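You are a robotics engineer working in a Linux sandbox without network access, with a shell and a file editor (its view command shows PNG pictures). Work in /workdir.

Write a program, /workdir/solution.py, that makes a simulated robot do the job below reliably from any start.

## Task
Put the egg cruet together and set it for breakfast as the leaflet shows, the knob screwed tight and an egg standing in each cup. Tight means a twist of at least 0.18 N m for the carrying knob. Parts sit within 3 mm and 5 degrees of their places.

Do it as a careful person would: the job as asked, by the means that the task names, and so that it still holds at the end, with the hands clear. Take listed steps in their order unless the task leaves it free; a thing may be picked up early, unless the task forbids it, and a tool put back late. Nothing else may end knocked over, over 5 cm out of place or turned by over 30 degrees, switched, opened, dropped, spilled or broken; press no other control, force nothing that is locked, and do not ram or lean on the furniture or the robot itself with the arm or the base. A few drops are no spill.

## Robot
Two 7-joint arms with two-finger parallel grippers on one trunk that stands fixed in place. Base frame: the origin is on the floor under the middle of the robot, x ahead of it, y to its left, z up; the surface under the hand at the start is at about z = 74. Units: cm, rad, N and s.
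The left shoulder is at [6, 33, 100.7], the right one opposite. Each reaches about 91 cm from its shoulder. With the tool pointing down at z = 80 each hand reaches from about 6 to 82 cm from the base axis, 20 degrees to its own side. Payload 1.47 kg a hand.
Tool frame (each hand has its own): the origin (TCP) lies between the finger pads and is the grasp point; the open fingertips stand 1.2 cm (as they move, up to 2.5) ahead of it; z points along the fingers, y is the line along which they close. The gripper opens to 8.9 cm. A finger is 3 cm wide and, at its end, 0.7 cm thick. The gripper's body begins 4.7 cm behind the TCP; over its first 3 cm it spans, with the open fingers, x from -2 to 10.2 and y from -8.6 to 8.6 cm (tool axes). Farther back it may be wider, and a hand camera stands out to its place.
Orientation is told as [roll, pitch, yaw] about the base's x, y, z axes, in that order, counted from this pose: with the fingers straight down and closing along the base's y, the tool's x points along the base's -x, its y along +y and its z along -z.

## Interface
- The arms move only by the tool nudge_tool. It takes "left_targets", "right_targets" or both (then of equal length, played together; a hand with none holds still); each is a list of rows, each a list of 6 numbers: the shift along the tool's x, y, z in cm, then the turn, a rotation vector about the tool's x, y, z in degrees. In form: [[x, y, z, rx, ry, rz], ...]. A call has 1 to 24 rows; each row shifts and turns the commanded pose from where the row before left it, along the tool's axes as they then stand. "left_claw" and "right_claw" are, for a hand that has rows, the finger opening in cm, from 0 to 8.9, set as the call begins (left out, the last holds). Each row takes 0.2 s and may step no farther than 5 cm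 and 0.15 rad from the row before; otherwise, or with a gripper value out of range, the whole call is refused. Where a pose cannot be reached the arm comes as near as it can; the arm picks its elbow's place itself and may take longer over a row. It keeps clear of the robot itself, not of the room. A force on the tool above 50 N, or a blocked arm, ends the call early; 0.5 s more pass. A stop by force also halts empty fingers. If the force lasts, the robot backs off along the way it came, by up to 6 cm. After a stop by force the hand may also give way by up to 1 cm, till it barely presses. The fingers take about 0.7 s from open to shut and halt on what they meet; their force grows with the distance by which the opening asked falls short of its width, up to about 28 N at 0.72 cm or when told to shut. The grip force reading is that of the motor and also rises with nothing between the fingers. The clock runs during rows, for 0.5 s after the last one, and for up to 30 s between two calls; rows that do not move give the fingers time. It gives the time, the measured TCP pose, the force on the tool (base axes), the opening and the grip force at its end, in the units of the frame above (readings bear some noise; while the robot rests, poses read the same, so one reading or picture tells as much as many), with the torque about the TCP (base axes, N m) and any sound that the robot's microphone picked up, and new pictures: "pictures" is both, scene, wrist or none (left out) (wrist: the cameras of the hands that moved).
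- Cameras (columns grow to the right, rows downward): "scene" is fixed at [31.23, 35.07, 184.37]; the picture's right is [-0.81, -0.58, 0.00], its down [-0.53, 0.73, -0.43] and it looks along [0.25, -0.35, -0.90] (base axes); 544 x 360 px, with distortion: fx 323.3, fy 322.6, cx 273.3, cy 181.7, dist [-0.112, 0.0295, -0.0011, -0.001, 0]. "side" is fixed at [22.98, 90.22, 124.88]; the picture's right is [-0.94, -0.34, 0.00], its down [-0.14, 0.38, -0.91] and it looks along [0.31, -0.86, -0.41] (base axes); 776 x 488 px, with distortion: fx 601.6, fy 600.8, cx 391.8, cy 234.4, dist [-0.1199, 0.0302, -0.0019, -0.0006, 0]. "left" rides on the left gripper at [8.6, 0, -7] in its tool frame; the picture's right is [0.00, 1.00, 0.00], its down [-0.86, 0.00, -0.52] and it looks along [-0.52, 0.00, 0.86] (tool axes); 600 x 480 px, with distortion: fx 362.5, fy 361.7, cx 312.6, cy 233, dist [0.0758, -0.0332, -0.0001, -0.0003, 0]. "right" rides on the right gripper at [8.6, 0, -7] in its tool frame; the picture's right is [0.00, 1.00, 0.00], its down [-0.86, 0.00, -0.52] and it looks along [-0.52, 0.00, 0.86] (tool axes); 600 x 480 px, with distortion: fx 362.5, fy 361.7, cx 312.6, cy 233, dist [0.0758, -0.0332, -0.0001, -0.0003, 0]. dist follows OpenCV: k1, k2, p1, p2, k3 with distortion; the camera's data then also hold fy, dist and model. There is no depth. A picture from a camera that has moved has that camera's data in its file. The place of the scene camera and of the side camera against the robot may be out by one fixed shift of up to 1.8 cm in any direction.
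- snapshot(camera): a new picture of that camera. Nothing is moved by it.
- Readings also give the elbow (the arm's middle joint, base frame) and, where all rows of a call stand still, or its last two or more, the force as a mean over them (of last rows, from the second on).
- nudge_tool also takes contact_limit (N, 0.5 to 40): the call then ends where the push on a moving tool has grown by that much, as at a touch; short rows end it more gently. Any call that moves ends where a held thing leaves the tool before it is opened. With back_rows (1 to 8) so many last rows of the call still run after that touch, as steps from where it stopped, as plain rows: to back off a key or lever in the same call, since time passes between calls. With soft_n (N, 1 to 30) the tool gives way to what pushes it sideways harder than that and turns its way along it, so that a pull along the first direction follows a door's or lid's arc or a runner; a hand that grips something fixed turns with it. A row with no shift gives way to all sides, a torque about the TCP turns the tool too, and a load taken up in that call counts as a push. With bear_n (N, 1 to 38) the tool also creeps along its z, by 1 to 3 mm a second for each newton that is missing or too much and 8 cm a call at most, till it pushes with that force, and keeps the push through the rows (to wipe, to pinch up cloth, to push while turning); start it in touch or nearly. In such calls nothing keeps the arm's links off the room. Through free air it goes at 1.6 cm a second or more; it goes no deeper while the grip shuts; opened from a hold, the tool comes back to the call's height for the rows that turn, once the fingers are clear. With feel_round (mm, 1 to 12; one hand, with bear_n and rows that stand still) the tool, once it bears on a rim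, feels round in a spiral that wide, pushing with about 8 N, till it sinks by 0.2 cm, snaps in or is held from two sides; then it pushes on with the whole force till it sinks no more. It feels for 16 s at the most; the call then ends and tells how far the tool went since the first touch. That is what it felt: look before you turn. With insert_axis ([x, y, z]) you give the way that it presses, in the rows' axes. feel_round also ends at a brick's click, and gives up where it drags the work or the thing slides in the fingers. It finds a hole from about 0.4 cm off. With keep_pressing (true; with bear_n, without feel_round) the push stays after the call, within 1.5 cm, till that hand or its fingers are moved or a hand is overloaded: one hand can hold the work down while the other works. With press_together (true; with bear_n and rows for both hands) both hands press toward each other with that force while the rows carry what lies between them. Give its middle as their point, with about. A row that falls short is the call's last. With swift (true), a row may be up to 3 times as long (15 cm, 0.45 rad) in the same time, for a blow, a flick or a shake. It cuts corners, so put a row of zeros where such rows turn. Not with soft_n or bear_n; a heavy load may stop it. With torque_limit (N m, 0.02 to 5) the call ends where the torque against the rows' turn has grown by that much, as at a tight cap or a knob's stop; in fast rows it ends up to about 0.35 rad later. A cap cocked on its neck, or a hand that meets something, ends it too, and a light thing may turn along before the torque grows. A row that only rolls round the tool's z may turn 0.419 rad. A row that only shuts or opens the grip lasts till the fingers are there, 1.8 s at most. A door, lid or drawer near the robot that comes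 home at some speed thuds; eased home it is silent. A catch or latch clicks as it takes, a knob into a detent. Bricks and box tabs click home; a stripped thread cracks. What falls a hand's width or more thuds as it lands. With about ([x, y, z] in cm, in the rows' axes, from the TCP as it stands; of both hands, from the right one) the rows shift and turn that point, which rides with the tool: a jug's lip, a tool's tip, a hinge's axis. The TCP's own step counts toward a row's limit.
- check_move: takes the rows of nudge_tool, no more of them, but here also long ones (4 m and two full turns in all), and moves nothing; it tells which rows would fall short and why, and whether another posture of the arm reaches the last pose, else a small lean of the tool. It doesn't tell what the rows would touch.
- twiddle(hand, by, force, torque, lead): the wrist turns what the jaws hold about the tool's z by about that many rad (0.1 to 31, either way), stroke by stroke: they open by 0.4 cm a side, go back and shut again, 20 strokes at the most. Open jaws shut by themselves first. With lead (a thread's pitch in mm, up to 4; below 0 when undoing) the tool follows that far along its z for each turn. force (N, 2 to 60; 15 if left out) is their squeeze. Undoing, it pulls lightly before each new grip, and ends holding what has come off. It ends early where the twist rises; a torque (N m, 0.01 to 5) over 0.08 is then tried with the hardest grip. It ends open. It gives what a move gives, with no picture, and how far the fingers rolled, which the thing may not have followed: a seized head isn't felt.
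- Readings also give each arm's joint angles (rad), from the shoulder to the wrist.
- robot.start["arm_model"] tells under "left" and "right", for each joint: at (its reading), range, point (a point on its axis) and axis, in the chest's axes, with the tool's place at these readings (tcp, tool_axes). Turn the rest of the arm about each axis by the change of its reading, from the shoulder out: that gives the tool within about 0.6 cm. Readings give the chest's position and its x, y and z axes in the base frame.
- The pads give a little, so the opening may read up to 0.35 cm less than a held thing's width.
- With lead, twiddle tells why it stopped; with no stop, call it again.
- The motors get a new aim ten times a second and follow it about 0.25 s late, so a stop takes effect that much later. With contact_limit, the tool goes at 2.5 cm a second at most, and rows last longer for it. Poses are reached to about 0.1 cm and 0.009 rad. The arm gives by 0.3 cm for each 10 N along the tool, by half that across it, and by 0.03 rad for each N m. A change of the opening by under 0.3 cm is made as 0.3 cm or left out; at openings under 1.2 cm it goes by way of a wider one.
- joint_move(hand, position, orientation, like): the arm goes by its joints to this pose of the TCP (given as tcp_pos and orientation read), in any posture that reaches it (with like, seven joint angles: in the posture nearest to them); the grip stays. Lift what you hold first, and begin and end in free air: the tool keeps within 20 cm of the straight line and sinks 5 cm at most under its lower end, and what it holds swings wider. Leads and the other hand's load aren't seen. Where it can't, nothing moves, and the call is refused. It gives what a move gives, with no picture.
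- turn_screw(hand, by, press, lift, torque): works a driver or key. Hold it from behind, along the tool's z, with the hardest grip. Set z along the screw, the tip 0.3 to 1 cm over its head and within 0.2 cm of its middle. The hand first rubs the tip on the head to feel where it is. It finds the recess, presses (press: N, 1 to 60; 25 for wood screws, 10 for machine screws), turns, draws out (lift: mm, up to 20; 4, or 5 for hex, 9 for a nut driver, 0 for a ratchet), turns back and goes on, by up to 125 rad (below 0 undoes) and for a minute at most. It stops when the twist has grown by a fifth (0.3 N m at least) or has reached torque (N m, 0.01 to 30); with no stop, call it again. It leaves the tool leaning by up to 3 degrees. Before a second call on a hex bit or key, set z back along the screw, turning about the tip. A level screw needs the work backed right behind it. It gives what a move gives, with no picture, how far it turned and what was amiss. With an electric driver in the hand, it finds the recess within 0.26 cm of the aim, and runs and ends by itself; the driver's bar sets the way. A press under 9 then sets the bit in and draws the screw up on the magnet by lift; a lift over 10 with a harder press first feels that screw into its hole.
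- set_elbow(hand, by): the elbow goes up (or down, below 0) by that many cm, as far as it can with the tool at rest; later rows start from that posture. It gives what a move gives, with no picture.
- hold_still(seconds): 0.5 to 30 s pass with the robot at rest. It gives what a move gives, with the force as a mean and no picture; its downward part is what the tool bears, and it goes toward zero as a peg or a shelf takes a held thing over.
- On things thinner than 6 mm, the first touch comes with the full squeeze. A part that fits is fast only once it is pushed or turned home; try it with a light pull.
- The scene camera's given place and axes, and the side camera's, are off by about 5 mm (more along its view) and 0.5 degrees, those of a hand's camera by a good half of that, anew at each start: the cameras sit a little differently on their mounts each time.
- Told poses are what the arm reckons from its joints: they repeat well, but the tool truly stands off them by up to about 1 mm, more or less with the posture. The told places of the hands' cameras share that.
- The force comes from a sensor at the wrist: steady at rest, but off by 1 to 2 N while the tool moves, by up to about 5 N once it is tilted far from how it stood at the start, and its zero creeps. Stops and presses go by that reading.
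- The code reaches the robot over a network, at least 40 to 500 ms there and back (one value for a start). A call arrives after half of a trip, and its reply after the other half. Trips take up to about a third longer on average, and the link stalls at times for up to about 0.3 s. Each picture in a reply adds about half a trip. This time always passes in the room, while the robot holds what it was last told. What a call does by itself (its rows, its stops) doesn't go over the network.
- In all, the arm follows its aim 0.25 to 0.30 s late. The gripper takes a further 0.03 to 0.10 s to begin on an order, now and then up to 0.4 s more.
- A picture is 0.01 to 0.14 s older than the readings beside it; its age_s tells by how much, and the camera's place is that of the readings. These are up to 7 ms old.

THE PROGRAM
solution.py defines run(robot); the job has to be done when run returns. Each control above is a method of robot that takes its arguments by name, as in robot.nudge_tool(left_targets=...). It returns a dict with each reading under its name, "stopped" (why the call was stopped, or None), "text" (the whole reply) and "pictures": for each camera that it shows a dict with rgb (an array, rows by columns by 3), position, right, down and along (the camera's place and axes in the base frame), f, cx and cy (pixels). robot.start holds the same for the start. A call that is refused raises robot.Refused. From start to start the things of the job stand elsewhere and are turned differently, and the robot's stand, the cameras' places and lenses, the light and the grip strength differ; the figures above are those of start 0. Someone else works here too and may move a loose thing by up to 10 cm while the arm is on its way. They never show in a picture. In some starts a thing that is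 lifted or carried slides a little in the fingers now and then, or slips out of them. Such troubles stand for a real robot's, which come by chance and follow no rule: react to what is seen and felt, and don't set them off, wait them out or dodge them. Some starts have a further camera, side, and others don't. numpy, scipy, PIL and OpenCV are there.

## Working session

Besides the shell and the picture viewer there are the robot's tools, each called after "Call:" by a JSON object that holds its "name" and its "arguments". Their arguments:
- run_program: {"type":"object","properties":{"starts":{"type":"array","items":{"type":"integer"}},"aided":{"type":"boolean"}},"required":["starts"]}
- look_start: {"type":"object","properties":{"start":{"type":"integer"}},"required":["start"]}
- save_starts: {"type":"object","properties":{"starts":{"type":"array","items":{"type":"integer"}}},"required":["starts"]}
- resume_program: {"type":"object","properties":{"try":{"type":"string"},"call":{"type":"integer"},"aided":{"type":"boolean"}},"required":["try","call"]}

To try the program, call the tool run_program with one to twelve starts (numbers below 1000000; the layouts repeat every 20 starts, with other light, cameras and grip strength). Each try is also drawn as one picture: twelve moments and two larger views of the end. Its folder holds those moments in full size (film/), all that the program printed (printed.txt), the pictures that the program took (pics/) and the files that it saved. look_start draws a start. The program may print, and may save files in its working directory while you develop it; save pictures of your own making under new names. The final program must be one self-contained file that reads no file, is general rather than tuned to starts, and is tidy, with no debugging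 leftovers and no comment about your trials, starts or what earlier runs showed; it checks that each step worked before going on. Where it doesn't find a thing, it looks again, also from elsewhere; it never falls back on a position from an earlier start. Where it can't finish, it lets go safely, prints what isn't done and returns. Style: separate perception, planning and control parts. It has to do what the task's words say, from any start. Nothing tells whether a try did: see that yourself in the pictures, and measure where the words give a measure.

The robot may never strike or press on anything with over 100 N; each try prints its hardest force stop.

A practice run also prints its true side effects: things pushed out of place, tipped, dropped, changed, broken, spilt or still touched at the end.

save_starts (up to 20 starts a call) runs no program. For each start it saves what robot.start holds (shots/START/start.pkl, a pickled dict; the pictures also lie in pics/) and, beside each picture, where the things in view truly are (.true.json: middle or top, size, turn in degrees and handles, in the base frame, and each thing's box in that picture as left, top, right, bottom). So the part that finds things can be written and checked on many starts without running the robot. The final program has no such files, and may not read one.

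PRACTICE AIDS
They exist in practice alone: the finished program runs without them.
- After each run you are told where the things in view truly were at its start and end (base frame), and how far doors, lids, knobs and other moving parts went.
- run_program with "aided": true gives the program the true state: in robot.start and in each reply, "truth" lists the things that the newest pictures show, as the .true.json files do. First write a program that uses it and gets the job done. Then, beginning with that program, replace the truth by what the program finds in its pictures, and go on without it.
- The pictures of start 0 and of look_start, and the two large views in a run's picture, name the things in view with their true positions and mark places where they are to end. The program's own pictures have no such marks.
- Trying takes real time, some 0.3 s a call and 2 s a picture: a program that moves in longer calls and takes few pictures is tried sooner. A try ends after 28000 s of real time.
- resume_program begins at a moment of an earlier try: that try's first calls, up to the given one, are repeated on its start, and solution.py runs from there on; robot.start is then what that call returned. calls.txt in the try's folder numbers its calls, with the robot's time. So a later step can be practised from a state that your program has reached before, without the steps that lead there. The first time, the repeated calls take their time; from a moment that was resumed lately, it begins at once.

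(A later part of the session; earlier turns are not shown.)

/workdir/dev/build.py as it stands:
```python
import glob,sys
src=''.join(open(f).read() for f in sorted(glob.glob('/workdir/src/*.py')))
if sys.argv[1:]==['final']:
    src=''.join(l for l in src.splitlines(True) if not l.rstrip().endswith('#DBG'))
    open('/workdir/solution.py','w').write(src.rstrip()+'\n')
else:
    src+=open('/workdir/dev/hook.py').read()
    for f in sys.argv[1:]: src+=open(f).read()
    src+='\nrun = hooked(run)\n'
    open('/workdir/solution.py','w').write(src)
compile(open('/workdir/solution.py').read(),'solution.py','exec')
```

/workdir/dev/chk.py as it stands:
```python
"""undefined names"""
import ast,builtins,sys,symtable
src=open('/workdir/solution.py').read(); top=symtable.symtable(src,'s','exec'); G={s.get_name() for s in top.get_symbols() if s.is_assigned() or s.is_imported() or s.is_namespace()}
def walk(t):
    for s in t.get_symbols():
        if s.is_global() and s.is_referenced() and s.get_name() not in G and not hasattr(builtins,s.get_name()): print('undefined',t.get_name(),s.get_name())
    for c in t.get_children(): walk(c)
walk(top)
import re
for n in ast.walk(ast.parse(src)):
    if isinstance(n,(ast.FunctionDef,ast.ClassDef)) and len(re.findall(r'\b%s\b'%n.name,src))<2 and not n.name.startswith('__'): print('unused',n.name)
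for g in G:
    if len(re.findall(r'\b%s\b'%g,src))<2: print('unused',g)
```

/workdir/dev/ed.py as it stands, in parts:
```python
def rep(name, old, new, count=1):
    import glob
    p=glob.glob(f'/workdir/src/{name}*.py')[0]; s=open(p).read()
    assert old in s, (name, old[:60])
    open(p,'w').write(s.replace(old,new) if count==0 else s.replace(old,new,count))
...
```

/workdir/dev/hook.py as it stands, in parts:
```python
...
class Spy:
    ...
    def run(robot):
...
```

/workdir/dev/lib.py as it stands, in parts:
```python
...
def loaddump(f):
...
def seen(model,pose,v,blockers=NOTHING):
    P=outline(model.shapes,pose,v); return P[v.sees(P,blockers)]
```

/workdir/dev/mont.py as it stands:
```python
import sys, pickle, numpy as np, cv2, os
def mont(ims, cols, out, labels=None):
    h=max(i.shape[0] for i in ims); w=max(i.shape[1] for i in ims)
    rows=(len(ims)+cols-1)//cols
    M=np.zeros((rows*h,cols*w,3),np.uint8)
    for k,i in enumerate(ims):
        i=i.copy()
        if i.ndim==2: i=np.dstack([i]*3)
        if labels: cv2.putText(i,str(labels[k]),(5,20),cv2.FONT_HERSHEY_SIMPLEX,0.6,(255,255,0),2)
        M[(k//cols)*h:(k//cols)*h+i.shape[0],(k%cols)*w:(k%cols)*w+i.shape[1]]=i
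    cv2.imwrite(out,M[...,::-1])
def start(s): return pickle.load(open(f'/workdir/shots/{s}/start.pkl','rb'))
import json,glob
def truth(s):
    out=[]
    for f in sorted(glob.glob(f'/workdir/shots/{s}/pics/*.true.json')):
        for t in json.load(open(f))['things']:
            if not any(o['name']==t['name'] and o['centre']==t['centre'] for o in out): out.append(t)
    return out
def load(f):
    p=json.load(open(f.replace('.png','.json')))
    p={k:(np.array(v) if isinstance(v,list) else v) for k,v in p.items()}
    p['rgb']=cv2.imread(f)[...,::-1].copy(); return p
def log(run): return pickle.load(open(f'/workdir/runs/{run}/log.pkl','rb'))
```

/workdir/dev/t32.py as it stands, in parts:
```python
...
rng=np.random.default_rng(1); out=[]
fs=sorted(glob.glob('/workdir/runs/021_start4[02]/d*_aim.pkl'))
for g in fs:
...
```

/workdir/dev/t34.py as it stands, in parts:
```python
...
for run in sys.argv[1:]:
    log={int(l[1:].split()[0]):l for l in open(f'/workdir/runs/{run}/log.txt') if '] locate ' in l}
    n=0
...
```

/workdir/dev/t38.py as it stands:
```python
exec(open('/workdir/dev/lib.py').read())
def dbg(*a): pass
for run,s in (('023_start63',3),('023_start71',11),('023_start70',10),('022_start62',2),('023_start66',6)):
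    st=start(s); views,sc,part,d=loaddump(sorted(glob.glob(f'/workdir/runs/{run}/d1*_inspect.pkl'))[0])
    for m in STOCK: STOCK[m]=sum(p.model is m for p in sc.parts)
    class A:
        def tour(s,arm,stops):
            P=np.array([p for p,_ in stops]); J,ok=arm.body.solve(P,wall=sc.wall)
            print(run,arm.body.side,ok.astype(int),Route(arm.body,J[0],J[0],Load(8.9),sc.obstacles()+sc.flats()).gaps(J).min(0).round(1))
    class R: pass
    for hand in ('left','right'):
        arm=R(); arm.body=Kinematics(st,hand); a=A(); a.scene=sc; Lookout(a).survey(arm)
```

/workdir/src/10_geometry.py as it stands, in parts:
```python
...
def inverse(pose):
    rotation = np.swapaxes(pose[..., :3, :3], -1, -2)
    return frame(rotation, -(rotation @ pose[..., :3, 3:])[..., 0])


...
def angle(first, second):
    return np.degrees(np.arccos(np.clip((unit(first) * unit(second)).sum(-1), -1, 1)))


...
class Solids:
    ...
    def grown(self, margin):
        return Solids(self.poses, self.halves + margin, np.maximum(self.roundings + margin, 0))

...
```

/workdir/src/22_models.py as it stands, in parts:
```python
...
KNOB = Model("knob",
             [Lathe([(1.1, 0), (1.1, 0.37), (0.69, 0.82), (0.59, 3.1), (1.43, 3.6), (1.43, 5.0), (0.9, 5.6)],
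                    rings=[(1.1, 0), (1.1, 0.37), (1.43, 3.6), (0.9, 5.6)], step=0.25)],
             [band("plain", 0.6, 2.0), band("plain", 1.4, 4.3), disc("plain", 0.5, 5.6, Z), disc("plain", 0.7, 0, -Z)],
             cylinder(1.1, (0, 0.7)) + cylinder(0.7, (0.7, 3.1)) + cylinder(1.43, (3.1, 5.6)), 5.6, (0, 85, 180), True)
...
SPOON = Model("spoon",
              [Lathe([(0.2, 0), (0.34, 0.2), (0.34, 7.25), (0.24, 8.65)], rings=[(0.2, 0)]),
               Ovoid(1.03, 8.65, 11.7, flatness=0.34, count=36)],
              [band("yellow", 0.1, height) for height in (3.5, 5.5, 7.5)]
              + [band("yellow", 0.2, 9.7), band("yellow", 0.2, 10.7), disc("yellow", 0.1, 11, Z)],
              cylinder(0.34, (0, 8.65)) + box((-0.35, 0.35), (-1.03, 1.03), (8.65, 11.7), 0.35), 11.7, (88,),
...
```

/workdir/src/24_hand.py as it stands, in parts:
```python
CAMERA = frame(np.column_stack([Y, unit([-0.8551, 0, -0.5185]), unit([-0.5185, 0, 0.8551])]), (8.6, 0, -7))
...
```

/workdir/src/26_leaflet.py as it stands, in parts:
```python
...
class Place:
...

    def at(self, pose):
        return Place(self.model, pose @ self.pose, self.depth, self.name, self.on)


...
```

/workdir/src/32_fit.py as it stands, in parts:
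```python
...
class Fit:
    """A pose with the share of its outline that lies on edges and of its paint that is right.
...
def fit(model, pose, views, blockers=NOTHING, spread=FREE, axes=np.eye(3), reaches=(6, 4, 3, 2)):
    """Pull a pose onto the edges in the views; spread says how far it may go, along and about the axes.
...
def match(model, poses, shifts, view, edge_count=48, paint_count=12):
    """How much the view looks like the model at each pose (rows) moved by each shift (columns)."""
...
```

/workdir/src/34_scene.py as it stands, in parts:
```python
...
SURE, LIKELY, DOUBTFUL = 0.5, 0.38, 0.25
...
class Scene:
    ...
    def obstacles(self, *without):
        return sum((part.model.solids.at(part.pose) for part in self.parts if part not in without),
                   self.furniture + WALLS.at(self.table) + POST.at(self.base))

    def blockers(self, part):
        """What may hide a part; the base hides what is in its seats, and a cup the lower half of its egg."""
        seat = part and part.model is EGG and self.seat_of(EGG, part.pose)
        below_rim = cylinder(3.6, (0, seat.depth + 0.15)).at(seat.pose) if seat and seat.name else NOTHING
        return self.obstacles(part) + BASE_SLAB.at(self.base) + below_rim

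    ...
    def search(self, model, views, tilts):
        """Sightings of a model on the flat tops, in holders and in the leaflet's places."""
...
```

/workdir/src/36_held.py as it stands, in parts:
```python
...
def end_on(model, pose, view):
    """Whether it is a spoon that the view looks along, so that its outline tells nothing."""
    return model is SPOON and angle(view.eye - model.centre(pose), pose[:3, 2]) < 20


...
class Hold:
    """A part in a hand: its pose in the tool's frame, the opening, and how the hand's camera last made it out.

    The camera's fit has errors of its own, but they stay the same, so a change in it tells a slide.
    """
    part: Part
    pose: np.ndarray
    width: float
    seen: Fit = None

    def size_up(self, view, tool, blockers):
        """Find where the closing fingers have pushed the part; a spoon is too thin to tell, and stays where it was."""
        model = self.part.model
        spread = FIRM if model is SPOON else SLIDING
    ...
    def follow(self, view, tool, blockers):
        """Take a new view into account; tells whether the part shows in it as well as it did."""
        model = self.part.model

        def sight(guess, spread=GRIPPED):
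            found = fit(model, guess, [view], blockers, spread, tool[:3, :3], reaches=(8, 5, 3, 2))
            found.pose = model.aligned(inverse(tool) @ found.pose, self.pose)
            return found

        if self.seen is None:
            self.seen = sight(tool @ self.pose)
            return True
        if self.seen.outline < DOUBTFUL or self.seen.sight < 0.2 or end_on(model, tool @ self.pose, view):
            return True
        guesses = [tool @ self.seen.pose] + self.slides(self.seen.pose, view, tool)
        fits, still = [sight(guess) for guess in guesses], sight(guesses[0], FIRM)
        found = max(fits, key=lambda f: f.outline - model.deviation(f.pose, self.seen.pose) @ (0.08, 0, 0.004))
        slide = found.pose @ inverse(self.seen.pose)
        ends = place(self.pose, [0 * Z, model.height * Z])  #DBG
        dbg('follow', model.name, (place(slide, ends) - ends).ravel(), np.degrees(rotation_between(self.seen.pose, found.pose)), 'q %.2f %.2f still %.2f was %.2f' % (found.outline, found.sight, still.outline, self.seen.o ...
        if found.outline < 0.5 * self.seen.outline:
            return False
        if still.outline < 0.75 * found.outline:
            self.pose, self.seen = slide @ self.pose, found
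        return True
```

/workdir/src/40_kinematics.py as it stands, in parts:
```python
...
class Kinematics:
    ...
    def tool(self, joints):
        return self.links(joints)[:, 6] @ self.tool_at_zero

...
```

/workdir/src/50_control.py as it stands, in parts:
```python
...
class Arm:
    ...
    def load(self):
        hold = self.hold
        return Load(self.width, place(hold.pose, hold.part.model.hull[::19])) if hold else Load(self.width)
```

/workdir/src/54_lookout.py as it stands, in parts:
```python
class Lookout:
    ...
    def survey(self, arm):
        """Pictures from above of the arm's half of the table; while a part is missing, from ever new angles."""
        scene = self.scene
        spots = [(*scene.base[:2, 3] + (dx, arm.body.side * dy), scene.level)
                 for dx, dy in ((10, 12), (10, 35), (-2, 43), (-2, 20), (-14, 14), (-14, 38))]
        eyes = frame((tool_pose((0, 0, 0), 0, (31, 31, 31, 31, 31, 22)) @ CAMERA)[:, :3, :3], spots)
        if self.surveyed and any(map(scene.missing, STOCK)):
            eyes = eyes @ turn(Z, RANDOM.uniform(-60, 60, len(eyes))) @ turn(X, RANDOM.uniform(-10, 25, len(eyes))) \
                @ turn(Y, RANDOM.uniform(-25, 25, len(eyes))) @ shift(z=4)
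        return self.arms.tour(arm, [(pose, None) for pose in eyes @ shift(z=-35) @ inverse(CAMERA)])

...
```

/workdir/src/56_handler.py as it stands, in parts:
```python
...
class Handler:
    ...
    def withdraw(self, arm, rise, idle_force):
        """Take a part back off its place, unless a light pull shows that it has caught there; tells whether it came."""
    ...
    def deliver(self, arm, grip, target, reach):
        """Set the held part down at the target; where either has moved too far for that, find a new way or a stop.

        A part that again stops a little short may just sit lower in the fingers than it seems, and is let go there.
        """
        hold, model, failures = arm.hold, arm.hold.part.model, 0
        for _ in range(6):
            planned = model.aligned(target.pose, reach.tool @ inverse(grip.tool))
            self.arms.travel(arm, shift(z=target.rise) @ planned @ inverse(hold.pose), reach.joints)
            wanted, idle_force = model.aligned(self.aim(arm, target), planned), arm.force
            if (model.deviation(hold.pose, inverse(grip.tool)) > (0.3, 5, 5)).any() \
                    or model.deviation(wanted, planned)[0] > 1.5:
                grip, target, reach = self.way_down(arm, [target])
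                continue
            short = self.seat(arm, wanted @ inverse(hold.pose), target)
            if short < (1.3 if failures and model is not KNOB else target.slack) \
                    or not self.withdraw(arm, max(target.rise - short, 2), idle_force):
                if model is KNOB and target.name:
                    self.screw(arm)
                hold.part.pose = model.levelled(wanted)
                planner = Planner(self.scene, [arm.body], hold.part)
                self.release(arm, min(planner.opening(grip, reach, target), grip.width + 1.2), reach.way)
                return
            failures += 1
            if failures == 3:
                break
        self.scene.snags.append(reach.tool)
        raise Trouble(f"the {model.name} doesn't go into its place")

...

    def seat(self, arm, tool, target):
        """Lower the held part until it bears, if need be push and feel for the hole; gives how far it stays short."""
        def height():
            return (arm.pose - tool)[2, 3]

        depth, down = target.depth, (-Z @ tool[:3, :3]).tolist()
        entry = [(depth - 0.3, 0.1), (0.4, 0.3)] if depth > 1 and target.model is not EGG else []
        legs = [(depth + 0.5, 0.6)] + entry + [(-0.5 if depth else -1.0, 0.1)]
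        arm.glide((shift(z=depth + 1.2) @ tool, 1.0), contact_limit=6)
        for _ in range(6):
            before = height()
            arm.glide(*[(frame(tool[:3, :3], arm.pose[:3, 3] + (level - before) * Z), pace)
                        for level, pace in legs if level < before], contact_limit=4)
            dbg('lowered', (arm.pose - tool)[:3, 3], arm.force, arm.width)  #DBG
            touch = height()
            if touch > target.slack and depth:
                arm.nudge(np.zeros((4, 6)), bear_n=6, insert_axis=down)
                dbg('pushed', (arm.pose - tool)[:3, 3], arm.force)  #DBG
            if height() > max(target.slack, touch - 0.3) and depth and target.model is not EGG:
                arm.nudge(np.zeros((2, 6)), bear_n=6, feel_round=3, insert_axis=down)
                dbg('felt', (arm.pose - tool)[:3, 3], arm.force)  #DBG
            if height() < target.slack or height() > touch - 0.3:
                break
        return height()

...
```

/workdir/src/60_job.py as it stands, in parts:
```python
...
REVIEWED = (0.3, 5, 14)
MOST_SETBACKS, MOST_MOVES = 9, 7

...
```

```bash
cd /workdir; cat dev/vd.py; cat dev/lib.py | head -80; python dev/vd.py 023_start64 420 527 531 540 558
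```

```text
exec(open('/workdir/dev/lib.py').read())
import sys
run=glob.glob(f'/workdir/runs/{sys.argv[1]}*')[0]; size=int(sys.argv[2]); ims=[];lab=[]
for n in sys.argv[3:]:
    for f in sorted(glob.glob(f'{run}/d{n}*.pkl')):
        views,sc,part,d=loaddump(f)
        pose=d['pose']
        if pose is None: sc.parts.append(part); sc.locate(part,views); pose=part.pose
        for v in views:
            pts=[seen(part.model,pose,v)]+([seen(BASE,d['basefit'],v,part.model.solids.at(pose))] if d['basefit'] is not None else [])
            im=crop(v,part.model.centre(pose),max(3.6,part.model.height*0.6,(part.model is BAR)*5),size,pts)
            ims.append(np.clip(im*(200/np.percentile(im,97)),0,255).astype(np.uint8)); lab.append(f.split('/')[-1][1:-4])
mont(ims,max(1,1320//size),'/workdir/tmp/a.png',lab)
import glob as _g, os as _o
for _f in sorted(_g.glob('/workdir/src/*.py')): exec(compile(open(_f).read(),_f,'exec'))
exec(open("/workdir/dev/hook.py").read())
from mont import mont, start, truth, load, log
np.set_printoptions(suppress=True,linewidth=200,precision=3)
def crop(v,c,r,out=300,pts=(),cols=((255,0,0),(0,255,0),(0,255,255))):
    uv,d=v.project(np.array(c,float)); R=r*v.focal[0]/d; k=R*2/out
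    M=np.array([[k,0,uv[0]-R],[0,k,uv[1]-R]])
    im=np.clip(cv2.warpAffine(v.image,M,(out,out),flags=cv2.INTER_CUBIC|cv2.WARP_INVERSE_MAP),0,255).astype(np.uint8)
    for P,col in zip(pts,cols):
        for q in (v.project(P)[0]-(uv-R))/k:
            if 0<=q[0]<out-2 and 0<=q[1]<out-2: im[int(q[1]+.5):int(q[1]+.5)+2,int(q[0]+.5):int(q[0]+.5)+2]=col
    return im
def outline(shapes,pose,v):
    out=[]
    for s in shapes:
        P,T,ok=s.edges(place(inverse(pose),v.eye)[None]); out.append(place(pose,P[0][ok[0]]))
    return np.concatenate(out)
import pickle, glob
def survey(s):
    f=glob.glob(f'/workdir/runs/00[78]_start{s}/survey.pkl')[0]
    d=pickle.load(open(f,'rb')); views=[]
    for o in d['views']:
        v=View(o['pic']); v.pose=o['pose']; v.told=o['told']; v.hand=Solids(*o['hand']); views.append(v)
    sc=Scene.__new__(Scene); sc.filled={}; sc.snags=[]; sc.set_base(d['base']); sc.trays=[]; sc.holders=[]; sc.furniture=NOTHING; sc.parts=[]
    _TRUTH[:]=truth(s%20)
    return views,sc
def plane(v,o,u,w,ur,vr,res,step=1,gain=1):
    us=np.arange(ur[0],ur[1],res); vs=np.arange(vr[1],vr[0],-res)
    W,U=np.meshgrid(vs,us,indexing='ij'); P=np.asarray(o)+U[...,None]*np.asarray(u)+W[...,None]*np.asarray(w)
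    im=np.clip(gain*cv2.remap(v.image,v.project(P)[0].astype(np.float32),None,cv2.INTER_CUBIC),0,255).astype(np.uint8)
    for a in np.arange(np.ceil(ur[0]/step)*step,ur[1],step):
        c=int(round((a-ur[0])/res))
        if c<im.shape[1]: im[::6,c]=(0,255,255); cv2.putText(im,'%g'%a,(c+1,im.shape[0]-3),0,0.4,(255,0,0),1)
    for a in np.arange(np.ceil(vr[0]/step)*step,vr[1],step):
        r=int(round((vr[1]-a)/res))
        if r<im.shape[0]: im[r,::6]=(0,255,255); cv2.putText(im,'%g'%a,(1,r-1),0,0.4,(255,0,0),1)
    return im
MODELS={m.name:m for m in STOCK}
def loaddump(f):
    d=pickle.load(open(f,'rb')); views=[]
    for o in d['views']:
        v=View(o['pic']); v.pose=o['pose']; v.told=o['told']; v.hand=Solids(*o['hand']); views.append(v)
    sc=Scene.__new__(Scene); sc.filled={}; sc.snags=[]; sc.set_base(d['base']); sc.table=d['table']; sc.trays=d['trays']; sc.furniture=Solids(*d['furn'])
    sc.holders=[h.at(sc.trays[-1]) for h in TRAY_HOLDERS]; sc.parts=[Part(MODELS[n],p) for n,p in d['parts']]
    part=d['part'] and Part(MODELS[d['part'][0]],d['part'][1])
    _TRUTH[:]=d['truth']
    return views,sc,part,d
def seen(model,pose,v,blockers=NOTHING):
    P=outline(model.shapes,pose,v); return P[v.sees(P,blockers)]
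```

View /workdir/tmp/a.png

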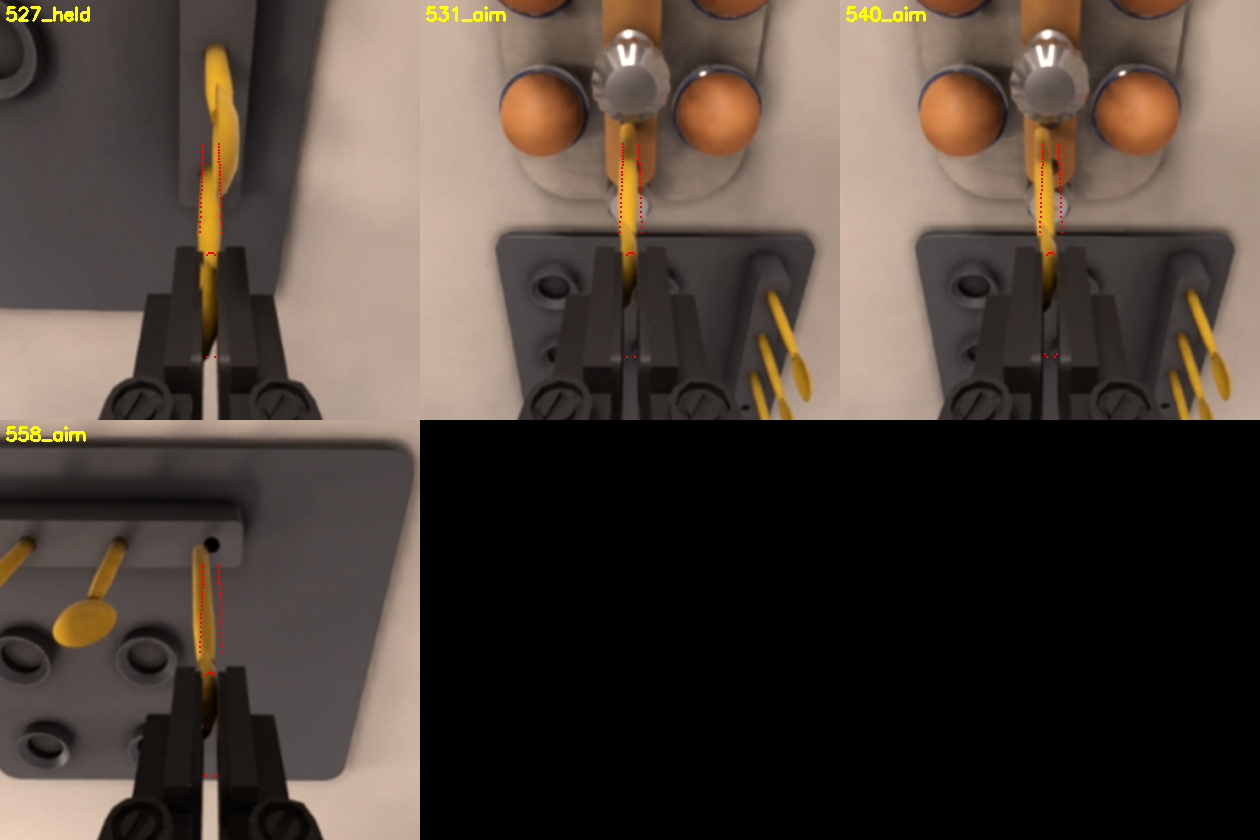

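```bash
cd /workdir; cat > dev/t39.py <<'E'
exec(open('/workdir/dev/lib.py').read())
import sys,re
VERBOSE=False
np.set_printoptions(precision=2)
def one(run):
    L=open(run+'/log.txt').read().split('\n'); out=[]
    files=sorted(glob.glob(run+'/d*_held.pkl')+glob.glob(run+'/d*_aim.pkl'),key=lambda f:int(re.search(r'/d(\d+)_',f)[1]))
    hold=None
    for f in files:
        d=pickle.load(open(f,'rb'))
        if d['part'][0]!='spoon': continue
        n=int(re.search(r'/d(\d+)_',f)[1])
        views,sc,part,d=loaddump(f); v=views[0]; tool=v.told@inverse(CAMERA)
        if 'held' in f:
            hold=Hold(part,inverse(tool)@d['pose'],0.43); hold.size_up(v,tool,sc.blockers(part)); p0=hold.pose.copy(); continue
        ok=hold.follow(v,tool,sc.obstacles(part).grown(0.2))
        now=tool@hold.pose; was=tool@p0
        res=' '.join(re.sub(r' +',' ',l[l.index(']')+2:].split('] [')[0]).replace('lowered','l').replace('felt','f').replace('pushed','p') for l in L if re.match(r'\[(\d+) ',l) and n<int(re.match(r'\[(\d+) ',l)[1])<=n+7 and re.search('lowered|felt',l))
        out.append('%s %d t%.0f ok%d tip new %s old %s | %s'%(run[14:].replace('_start',':'),n,angle(now[:3,2],Z),ok,(now-was)[:3,3],(d['pose']-was)[:3,3],res))
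    return out
from multiprocessing import Pool
for o in Pool(4).map(one,sorted(glob.glob('/workdir/runs/02[1-3]*'))):
    for l in o:
        if 'new [0. 0. 0.] old [0. 0. 0.]' not in re.sub(r'\[ ','[',re.sub(r' +',' ',l.replace('-0. ',' 0. ').replace('-0.]',' 0.]'))) or 'f [' in l: print(re.sub(r' +',' ',l)[:210])
E
nproc; time python dev/t39.py
```

```text
2
021:42 545 t2 ok1 tip new [ 0.17 -0.05 -0. ] old [ 0.17 -0.05 -0. ] | l [ 0.04 0.08 -0.03
021:53 616 t1 ok1 tip new [ 0.13 -0.05 0. ] old [ 0.13 -0.05 0. ] | l [-0.12 0.06 -0.1 
021:58 545 t2 ok1 tip new [ 0.2 0.24 -0.01] old [ 0.2 0.24 -0.01] | l [ 0.04 0.13 -0.04
022:73 574 t2 ok1 tip new [-0.12 0.23 0. ] old [-0.12 0.23 0. ] | l [-0.07 -0.08 6.65 f [-0.17 -0.01 0.78 l [-0.09 0. -0.03
022:75 755 t1 ok1 tip new [ 0.16 0.04 -0.01] old [ 0.16 0.04 -0.01] | l [ 0.05 0.02 -0.13
022:75 782 t1 ok1 tip new [0.12 0.11 0. ] old [0.12 0.11 0. ] | l [-0.09 -0.08 0.62
023:61 579 t0 ok1 tip new [0. 0. 0.] old [0. 0. 0.] | l [ 0.05 -0.02 6.68 f [-0.12 0.29 0.74 l [-0.09 0.38 -0.03
023:61 616 t2 ok1 tip new [ 0.12 -0.19 0.04] old [ 0.12 -0.19 0.04] | l [ 0.04 0.04 -0.02
023:64 531 t0 ok1 tip new [0. 0. 0.] old [-0. -0. 0.] | l [0.12 0.02 1.5 f [0.41 0.14 1.37
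023:64 540 t0 ok1 tip new [0. 0. 0.] old [-0. -0. 0.] | l [ 0.09 -0.02 8.08 f [ 0.03 -0.34 7.97
023:64 548 t0 ok1 tip new [0. 0. 0.] old [-0. -0. 0.] | l [-0. 0.05 7.98 f [ 0.02 -0.24 7.83
023:64 558 t0 ok1 tip new [0. 0. 0.] old [0. 0. 0.] | l [ 0.03 -0. 4.17 f [ 0.1 -0.28 4.06
023:64 566 t0 ok1 tip new [0. 0. 0.] old [0. 0. 0.] | l [-0.02 0.02 4.06 f [ 0.06 -0.3 3.95
023:64 574 t0 ok1 tip new [0. 0. 0.] old [0. 0. 0.] | l [0.07 0.04 3.94 f [0.31 0.04 3.86
023:64 735 t2 ok1 tip new [ 0.15 -0.28 0. ] old [ 0.15 -0.28 0. ] | l [-0.01 0.01 6.5 f [-0.17 -0.28 0.6 l [-0.12 -0.26 -0.19
real	0m6.290s
user	0m10.266s
sys	0m1.206s
```

```bash
cd /workdir; cat dev/ed.py; cat > dev/e45.py <<'E'
exec(open('/workdir/dev/ed.py').read())
rep('36','''    The camera's fit has errors of its own, but they stay the same, so a change in it tells a slide.
''','''    The camera's fit has errors of its own, but they stay the same, so a change in it tells a slide.
    Where the part was hidden at the first look, its pose as gripped has to stand in for that fit.
''')
rep('36','''            self.seen = sight(tool @ self.pose)
            return True
        if self.seen.outline < DOUBTFUL or self.seen.sight < 0.2 or end_on(model, tool @ self.pose, view):
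            return True
''','''            first = sight(tool @ self.pose)
            self.seen = first if first.outline > DOUBTFUL and first.sight > 0.2 else Fit(self.pose)
            return True
        if end_on(model, tool @ self.pose, view):
            return True
''')
rep('36','''        if still.outline < 0.75 * found.outline:
''','''        if still.outline < 0.75 * found.outline and (self.seen.sight or found.outline > SURE and found.sight > 0.2):
''')
E
python dev/e45.py; python dev/t39.py
```

```text
def rep(name, old, new, count=1):
    import glob
    p=glob.glob(f'/workdir/src/{name}*.py')[0]; s=open(p).read()
    assert old in s, (name, old[:60])
    open(p,'w').write(s.replace(old,new) if count==0 else s.replace(old,new,count))
def cut(name, a, b, new):
    import glob
    p=glob.glob(f'/workdir/src/{name}*.py')[0]; s=open(p).read()
    i=s.index(a); j=s.index(b,i) if b else len(s)
    open(p,'w').write(s[:i]+new+s[j:])
021:42 545 t2 ok1 tip new [ 0.17 -0.05 -0. ] old [ 0.17 -0.05 -0. ] | l [ 0.04 0.08 -0.03
021:53 616 t1 ok1 tip new [ 0.13 -0.05 0. ] old [ 0.13 -0.05 0. ] | l [-0.12 0.06 -0.1 
021:58 545 t2 ok1 tip new [ 0.2 0.24 -0.01] old [ 0.2 0.24 -0.01] | l [ 0.04 0.13 -0.04
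022:73 574 t2 ok1 tip new [-0.12 0.23 0. ] old [-0.12 0.23 0. ] | l [-0.07 -0.08 6.65 f [-0.17 -0.01 0.78 l [-0.09 0. -0.03
022:75 755 t1 ok1 tip new [ 0.16 0.04 -0.01] old [ 0.16 0.04 -0.01] | l [ 0.05 0.02 -0.13
022:75 782 t1 ok1 tip new [0.12 0.11 0. ] old [0.12 0.11 0. ] | l [-0.09 -0.08 0.62
023:61 579 t0 ok1 tip new [0. 0. 0.] old [0. 0. 0.] | l [ 0.05 -0.02 6.68 f [-0.12 0.29 0.74 l [-0.09 0.38 -0.03
023:61 616 t2 ok1 tip new [ 0.12 -0.19 0.04] old [ 0.12 -0.19 0.04] | l [ 0.04 0.04 -0.02
023:64 531 t1 ok1 tip new [-0.12 -0.04 -0.03] old [-0. -0. 0.] | l [0.12 0.02 1.5 f [0.41 0.14 1.37
023:64 540 t3 ok1 tip new [-0.38 -0.09 -0.04] old [-0. -0. 0.] | l [ 0.09 -0.02 8.08 f [ 0.03 -0.34 7.97
023:64 548 t2 ok1 tip new [-0.38 -0.09 -0.04] old [-0. -0. 0.] | l [-0. 0.05 7.98 f [ 0.02 -0.24 7.83
023:64 558 t3 ok1 tip new [-0.09 0.38 -0.04] old [0. 0. 0.] | l [ 0.03 -0. 4.17 f [ 0.1 -0.28 4.06
023:64 566 t3 ok1 tip new [-0.08 0.38 -0.03] old [0. 0. 0.] | l [-0.02 0.02 4.06 f [ 0.06 -0.3 3.95
023:64 574 t2 ok1 tip new [-0.09 0.38 -0.04] old [0. 0. 0.] | l [0.07 0.04 3.94 f [0.31 0.04 3.86
023:64 735 t2 ok1 tip new [ 0.15 -0.28 0. ] old [ 0.15 -0.28 0. ] | l [-0.01 0.01 6.5 f [-0.17 -0.28 0.6 l [-0.12 -0.26 -0.19
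```

```bash
cd /workdir; cat > dev/e46.py <<'E'
exec(open('/workdir/dev/ed.py').read())
rep('26','''    def at(self, pose):
''','''    def keeps(self, short, retried):
        """Whether a part that stops so far short may be let go, since it may just have slid down in the fingers."""
        if self.model is SPOON:
            return short < 2.2
        return short < (1.3 if retried and self.model is not KNOB else self.slack)

    def at(self, pose):
''')
rep('56','''        """Set the held part down at the target; where either has moved too far for that, find a new way or a stop.

        A part that again stops a little short may just sit lower in the fingers than it seems, and is let go there.
        """
''','''        """Set the held part down at the target; where either has moved too far for that, find a new way or a stop."""
''')
rep('56','''            short = self.seat(arm, wanted @ inverse(hold.pose), target)
            if short < (1.3 if failures and model is not KNOB else target.slack) \\
                    or not self.withdraw(arm, max(target.rise - short, 2), idle_force):
''','''            short = self.seat(arm, wanted @ inverse(hold.pose), target, spiral=3 + 2 * failures)
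            if target.keeps(short, failures > 0) or not self.withdraw(arm, max(target.rise - short, 2), idle_force):
''')
rep('56','def seat(self, arm, tool, target):','def seat(self, arm, tool, target, spiral):')
rep('56','feel_round=3,','feel_round=spiral,')
rep('54','(31, 31, 31, 31, 31, 22)','(31, 31, 31, 31, 22, 22)')
rep('60','MOST_SETBACKS, MOST_MOVES = 9, 7','MOST_SETBACKS, MOST_MOVES = 14, 7')
E
python dev/e46.py; python dev/t38.py 2>&1 | tail -12 | cut -c1-200; cp -r src bak/src_c8a; cd dev; python build.py; python chk.py
```

```text
023_start63 1 [1 1 1 1 1 1] [3. 3. 3. 3. 3. 3.]
023_start63 -1 [1 1 1 1 1 1] [3. 3. 3. 3. 3. 3.]
023_start71 1 [1 1 1 1 1 1] [3. 3. 3. 3. 3. 3.]
023_start71 -1 [1 1 1 1 1 1] [3. 3. 3. 3. 3. 3.]
023_start70 1 [1 1 1 1 1 1] [3. 3. 3. 3. 3. 3.]
023_start70 -1 [1 1 1 1 1 1] [3. 3. 3. 3. 3. 3.]
022_start62 1 [1 1 1 1 1 1] [3. 3. 3. 3. 3. 3.]
022_start62 -1 [1 1 1 1 1 1] [3. 3. 3. 3. 3. 3.]
023_start66 1 [1 1 1 1 1 1] [3. 3. 3. 3. 3. 3.]
023_start66 -1 [1 1 1 1 1 1] [3. 3. 3. 3. 3. 3.]
unused _NAMES
unused _D
unused sys
unused _PICS
```

Call:
{"name": "run_program", "arguments": {"starts": [83,85,87,94,96,97]}}

```text
start 83: the program ran to its end; ended at 1970 s after 784 calls; force stops 0; side effects: none; picture: runs/024_start83/film.png
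truly, at the start (base frame, cm): wooden column middle [46.5, 25.0, 76.4], turned 48.0 degrees; spoon bar middle [78.5, 43.9, 74.5], turned -89.0 degrees; egg cup middle [63.2, 45.4, 77.1], turned -67.0 degrees; boiled egg middle [49.4, -29.9, 76.8], turned 75.0 degrees; egg cup middle [62.9, 21.7, 77.1], turned 28.0 degrees; boiled egg middle [48.1, -18.6, 76.2], turned 109.0 degrees; egg cup middle [73.6, 32.8, 77.1], turned -31.0 degrees; boiled egg middle [60.6, -33.1, 77.7], turned -42.0 degrees; egg cup middle [75.5, 15.0, 76.0], turned 169.0 degrees; boiled egg middle [53.2, -39.3, 77.7], turned -58.0 degrees; egg spoon middle [73.9, -15.5, 80.7], turned -90.0 degrees; egg spoon middle [73.9, -20.0, 80.7], turned -90.0 degrees; egg spoon middle [73.9, -24.5, 80.7], turned -90.0 degrees; egg spoon middle [73.9, -29.0, 80.7], turned -90.0 degrees; salt pot middle [77.5, -29.6, 77.7], turned 95.0 degrees; pepper pot middle [69.0, -23.8, 77.7], turned 31.0 degrees
truly, at the end (base frame, cm): wooden column middle [63.4, 2.5, 78.1], turned 55.0 degrees; spoon bar middle [63.4, 2.5, 81.1], turned -90.0 degrees; egg cup middle [68.2, 6.1, 77.1], turned -81.0 degrees; boiled egg middle [68.2, 6.1, 79.7], turned -96.0 degrees; egg cup middle [68.1, -1.1, 77.1], turned 27.0 degrees; boiled egg middle [58.7, 6.1, 79.7], turned 39.0 degrees; egg cup middle [58.7, -1.0, 77.1], turned -28.0 degrees; boiled egg middle [68.1, -1.1, 79.7], turned 124.0 degrees; egg cup middle [58.8, 6.1, 77.1], turned -175.0 degrees; boiled egg middle [58.7, -1.0, 79.7], turned -50.0 degrees; egg spoon middle [63.3, 8.2, 80.7], turned -91.0 degrees; egg spoon middle [63.5, -3.4, 80.7], turned -90.0 degrees; egg spoon middle [63.4, 5.6, 80.7], turned -91.0 degrees; egg spoon middle [63.5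, -0.8, 80.7], turned -90.0 degrees; salt pot middle [63.4, 11.6, 77.7], turned -94.0 degrees; pepper pot middle [63.4, -6.5, 77.7], turned -63.0 degrees
setback: the cup is not where it was
the cruet is put together and set

start 85: the program ran to its end; ended at 1372 s after 629 calls; force stops 0; side effects: none; picture: runs/024_start85/film.png
truly, at the start (base frame, cm): wooden column middle [50.1, 18.6, 77.3], turned 78.0 degrees; spoon bar middle [72.0, 34.4, 75.4], turned -47.0 degrees; egg cup middle [53.9, 43.9, 76.0], turned -38.0 degrees; boiled egg middle [44.2, -18.2, 76.8], turned 63.0 degrees; egg cup middle [57.4, 16.3, 77.1], turned 101.0 degrees; boiled egg middle [51.7, -33.8, 77.7], turned 2.0 degrees; egg cup middle [61.0, 34.7, 77.1], turned -94.0 degrees; boiled egg middle [72.8, -32.6, 77.7], turned 92.0 degrees; egg cup middle [58.1, 24.0, 77.1], turned 165.0 degrees; boiled egg middle [60.2, -37.1, 77.7], turned -73.0 degrees; egg spoon middle [68.9, -20.5, 80.7], turned -90.0 degrees; egg spoon middle [68.9, -25.0, 80.7], turned -90.0 degrees; egg spoon middle [68.9, -29.5, 80.7], turned -90.0 degrees; egg spoon middle [68.9, -34.0, 80.7], turned -90.0 degrees; salt pot middle [50.3, -43.5, 77.7], turned 162.0 degrees; pepper pot middle [55.6, -18.2, 77.7], turned 164.0 degrees
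truly, at the end (base frame, cm): wooden column middle [58.4, -2.4, 78.1], turned 91.0 degrees; spoon bar middle [58.4, -2.5, 81.1], turned -91.0 degrees; egg cup middle [53.8, 1.1, 77.1], turned -165.0 degrees; boiled egg middle [53.7, -6.0, 79.7], turned 40.0 degrees; egg cup middle [63.2, -6.1, 77.1], turned -165.0 degrees; boiled egg middle [63.2, -6.1, 79.7], turned 4.0 degrees; egg cup middle [53.7, -6.0, 77.1], turned 88.0 degrees; boiled egg middle [53.8, 1.1, 79.7], turned 91.0 degrees; egg cup middle [63.2, 1.2, 77.1], turned -169.0 degrees; boiled egg middle [63.2, 1.2, 79.7], turned -51.0 degrees; egg spoon middle [58.4, -5.6, 80.7], turned -91.0 degrees; egg spoon middle [58.5, 0.7, 80.7], turned -90.0 degrees; egg spoon middle [58.5, -8.3, 80.7], turned -90.0 degrees; egg spoon middle [58.4, 3.4, 80.7], turned 90.0 degrees; salt pot middle [58.4, 6.6, 77.7], turned -97.0 degrees; pepper pot middle [58.4, -11.5, 77.7], turned 52.0 degrees
the cruet is put together and set

start 87: the program ran to its end; ended at 1575 s after 672 calls; force stops 0; side effects: none; picture: runs/024_start87/film.png
truly, at the start (base frame, cm): wooden column middle [36.1, 45.0, 76.4], turned -118.0 degrees; spoon bar middle [71.6, 45.4, 75.4], turned -85.0 degrees; egg cup middle [63.1, 46.2, 77.1], turned -172.0 degrees; boiled egg middle [48.4, -18.3, 77.7], turned -128.0 degrees; egg cup middle [58.7, 36.3, 77.1], turned 28.0 degrees; boiled egg middle [42.9, -9.8, 76.8], turned 150.0 degrees; egg cup middle [61.3, 28.8, 77.1], turned 13.0 degrees; boiled egg middle [56.7, -9.9, 77.7], turned -59.0 degrees; egg cup middle [72.3, 32.5, 77.1], turned 3.0 degrees; boiled egg middle [77.6, -31.2, 76.2], turned -49.0 degrees; egg spoon middle [68.9, -10.5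, 80.7], turned -90.0 degrees; egg spoon middle [68.9, -15.0, 80.7], turned -90.0 degrees; egg spoon middle [68.9, -19.5, 80.7], turned -90.0 degrees; egg spoon middle [68.9, -24.0, 80.7], turned -90.0 degrees; salt pot middle [56.8, -20.9, 77.7], turned -165.0 degrees; pepper pot middle [72.8, -9.9, 77.7], turned 70.0 degrees
truly, at the end (base frame, cm): wooden column middle [58.4, 7.6, 78.1], turned -136.0 degrees; spoon bar middle [58.4, 7.5, 81.1], turned 90.0 degrees; egg cup middle [63.1, 11.2, 77.1], turned 179.0 degrees; boiled egg middle [53.7, 4.0, 79.7], turned -134.0 degrees; egg cup middle [53.6, 4.0, 77.1], turned -162.0 degrees; boiled egg middle [63.1, 11.2, 79.7], turned -164.0 degrees; egg cup middle [63.2, 3.9, 77.1], turned 17.0 degrees; boiled egg middle [63.2, 3.9, 79.7], turned -34.0 degrees; egg cup middle [53.7, 11.1, 77.1], turned -4.0 degrees; boiled egg middle [53.7, 11.1, 79.7], turned -18.0 degrees; egg spoon middle [58.4, 13.4, 80.7], turned -90.0 degrees; egg spoon middle [58.4, 4.2, 80.7], turned -90.0 degrees; egg spoon middle [58.5, 10.6, 80.7], turned 90.0 degrees; egg spoon middle [58.4, 1.8, 80.7], turned -90.0 degrees; salt pot middle [58.3, 16.5, 77.7], turned 150.0 degrees; pepper pot middle [58.4, -1.5, 77.7], turned -33.0 degrees
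the cruet is put together and set

start 94: the program ran to its end; ended at 1748 s after 725 calls; force stops 0; side effects: none; picture: runs/024_start94/film.png
truly, at the start (base frame, cm): wooden column middle [43.8, 42.0, 76.4], turned 158.0 degrees; spoon bar middle [72.0, 31.9, 75.4], turned -150.0 degrees; egg cup middle [77.6, 43.8, 76.0], turned -46.0 degrees; boiled egg middle [45.3, -32.1, 76.8], turned -84.0 degrees; egg cup middle [57.5, 28.2, 77.1], turned 42.0 degrees; boiled egg middle [42.7, -24.9, 76.1], turned 85.0 degrees; egg cup middle [53.7, 36.3, 77.1], turned 86.0 degrees; boiled egg middle [59.1, -10.6, 76.8], turned -147.0 degrees; egg cup middle [57.3, 18.9, 77.1], turned -91.0 degrees; boiled egg middle [60.4, -25.0, 77.9], turned -90.0 degrees; egg spoon middle [68.9, -15.5, 80.7], turned -90.0 degrees; egg spoon middle [68.9, -20.0, 80.7], turned -90.0 degrees; egg spoon middle [68.9, -24.5, 80.7], turned -90.0 degrees; egg spoon middle [68.9, -29.0, 80.7], turned -90.0 degrees; salt pot middle [71.1, -38.6, 77.7], turned 98.0 degrees; pepper pot middle [54.0, -38.7, 77.7], turned -27.0 degrees
truly, at the end (base frame, cm): wooden column middle [58.4, 2.5, 78.1], turned 146.0 degrees; spoon bar middle [58.4, 2.5, 81.1], turned 90.0 degrees; egg cup middle [53.7, 6.1, 77.1], turned -30.0 degrees; boiled egg middle [63.2, -1.1, 79.7], turned -92.0 degrees; egg cup middle [63.2, -1.1, 77.1], turned 29.0 degrees; boiled egg middle [53.7, 6.1, 79.7], turned 106.0 degrees; egg cup middle [63.2, 6.1, 77.1], turned 102.0 degrees; boiled egg middle [53.6, -1.0, 79.7], turned -60.0 degrees; egg cup middle [53.6, -1.0, 77.1], turned 98.0 degrees; boiled egg middle [63.2, 6.1, 79.7], turned -100.0 degrees; egg spoon middle [58.4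, -0.5, 80.7], turned -90.0 degrees; egg spoon middle [58.3, 5.9, 80.7], turned -90.0 degrees; egg spoon middle [58.3, -3.3, 80.7], turned -90.0 degrees; egg spoon middle [58.3, 8.3, 80.7], turned 90.0 degrees; salt pot middle [58.4, 11.6, 77.7], turned -161.0 degrees; pepper pot middle [58.4, -6.4, 77.7], turned -107.0 degrees
the cruet is put together and set

start 96: the program ran to its end; ended at 2336 s after 1044 calls; force stops 0; side effects: none; picture: runs/024_start96/film.png
truly, at the start (base frame, cm): wooden column middle [43.0, 21.0, 76.4], turned -161.0 degrees; spoon bar middle [76.9, 34.6, 75.4], turned -88.0 degrees; egg cup middle [59.4, 41.5, 77.1], turned 141.0 degrees; boiled egg middle [50.1, -8.2, 76.8], turned 29.0 degrees; egg cup middle [70.2, 21.7, 77.1], turned -76.0 degrees; boiled egg middle [47.9, -27.5, 76.2], turned 67.0 degrees; egg cup middle [61.7, 21.5, 77.1], turned -168.0 degrees; boiled egg middle [73.9, -9.7, 76.1], turned 168.0 degrees; egg cup middle [60.3, 30.9, 77.1], turned -132.0 degrees; boiled egg middle [59.6, -13.7, 77.7], turned -29.0 degrees; egg spoon middle [73.9, -15.5, 80.7], turned -90.0 degrees; egg spoon middle [73.9, -20.0, 80.7], turned -90.0 degrees; egg spoon middle [73.9, -24.5, 80.7], turned -90.0 degrees; egg spoon middle [73.9, -29.0, 80.7], turned -90.0 degrees; salt pot middle [53.0, -44.5, 75.5], turned -2.0 degrees; pepper pot middle [81.2, -29.0, 75.5], turned 88.0 degrees
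truly, at the end (base frame, cm): wooden column middle [63.4, 2.5, 78.1], turned -137.0 degrees; spoon bar middle [63.3, 2.5, 81.1], turned -90.0 degrees; egg cup middle [58.7, 6.2, 77.1], turned 112.0 degrees; boiled egg middle [68.1, 6.2, 79.7], turned 78.0 degrees; egg cup middle [68.1, 6.2, 77.1], turned -64.0 degrees; boiled egg middle [58.6, -1.1, 79.7], turned -66.0 degrees; egg cup middle [58.6, -1.1, 77.1], turned 15.0 degrees; boiled egg middle [58.7, 6.2, 79.7], turned -96.0 degrees; egg cup middle [68.1, -1.0, 77.1], turned -135.0 degrees; boiled egg middle [68.0, -1.1, 79.7], turned 105.0 degrees; egg spoon middle [63.5, 8.2, 80.7], turned -93.0 degrees; egg spoon middle [63.3, -3.3, 80.7], turned -90.0 degrees; egg spoon middle [63.5, 5.8, 80.7], turned -91.0 degrees; egg spoon middle [63.2, -0.6, 80.7], turned -90.0 degrees; salt pot middle [63.3, 11.6, 77.7], turned -91.0 degrees; pepper pot middle [63.4, -6.4, 77.7], turned -62.0 degrees
setback: the fingers didn't close on the spoon bar as they should
setback: the egg slipped out of the fingers
setback: the pot slipped out of the fingers
the cruet is put together and set

start 97: the program ran to its end; ended at 1679 s after 726 calls; force stops 1, the hardest at 50 N; side effects: none; picture: runs/024_start97/film.png
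truly, at the start (base frame, cm): wooden column middle [47.8, 42.1, 76.4], turned -28.0 degrees; spoon bar middle [78.7, 45.6, 75.4], turned 72.0 degrees; egg cup middle [63.2, 49.4, 77.1], turned 101.0 degrees; boiled egg middle [54.8, -3.6, 76.2], turned 21.0 degrees; egg cup middle [58.8, 33.5, 77.1], turned 61.0 degrees; boiled egg middle [46.9, -16.3, 76.8], turned 0.0 degrees; egg cup middle [71.8, 46.0, 77.1], turned -101.0 degrees; boiled egg middle [60.7, -8.9, 77.7], turned -131.0 degrees; egg cup middle [76.2, 32.6, 77.1], turned 8.0 degrees; boiled egg middle [69.3, -24.3, 77.7], turned -113.0 degrees; egg spoon middle [73.9, -10.5, 80.7], turned -90.0 degrees; egg spoon middle [73.9, -15.0, 80.7], turned -90.0 degrees; egg spoon middle [73.9, -19.5, 80.7], turned -90.0 degrees; egg spoon middle [73.9, -24.0, 80.7], turned -90.0 degrees; salt pot middle [81.6, -13.1, 76.5], turned -90.0 degrees; pepper pot middle [81.7, -18.4, 76.5], turned -94.0 degrees
truly, at the end (base frame, cm): wooden column middle [63.5, 7.5, 78.1], turned -43.0 degrees; spoon bar middle [63.4, 7.5, 81.1], turned -90.0 degrees; egg cup middle [68.2, 11.1, 77.1], turned 101.0 degrees; boiled egg middle [58.6, 11.1, 79.7], turned -61.0 degrees; egg cup middle [68.2, 3.9, 77.1], turned 48.0 degrees; boiled egg middle [68.2, 11.1, 79.7], turned 89.0 degrees; egg cup middle [58.7, 3.9, 77.1], turned 93.0 degrees; boiled egg middle [68.2, 3.9, 79.7], turned -128.0 degrees; egg cup middle [58.7, 11.1, 77.1], turned -11.0 degrees; boiled egg middle [58.7, 3.9, 79.7], turned -105.0 degrees; egg spoon middle [63.5, 13.4, 80.7], turned -90.0 degrees; egg spoon middle [63.5, 1.6, 80.7], turned -90.0 degrees; egg spoon middle [63.3, 4.4, 80.7], turned -91.0 degrees; egg spoon middle [63.4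, 10.6, 80.7], turned -90.0 degrees; salt pot middle [63.4, 16.5, 77.7], turned 154.0 degrees; pepper pot middle [63.4, -1.5, 77.7], turned -34.0 degrees
the cruet is put together and set
```

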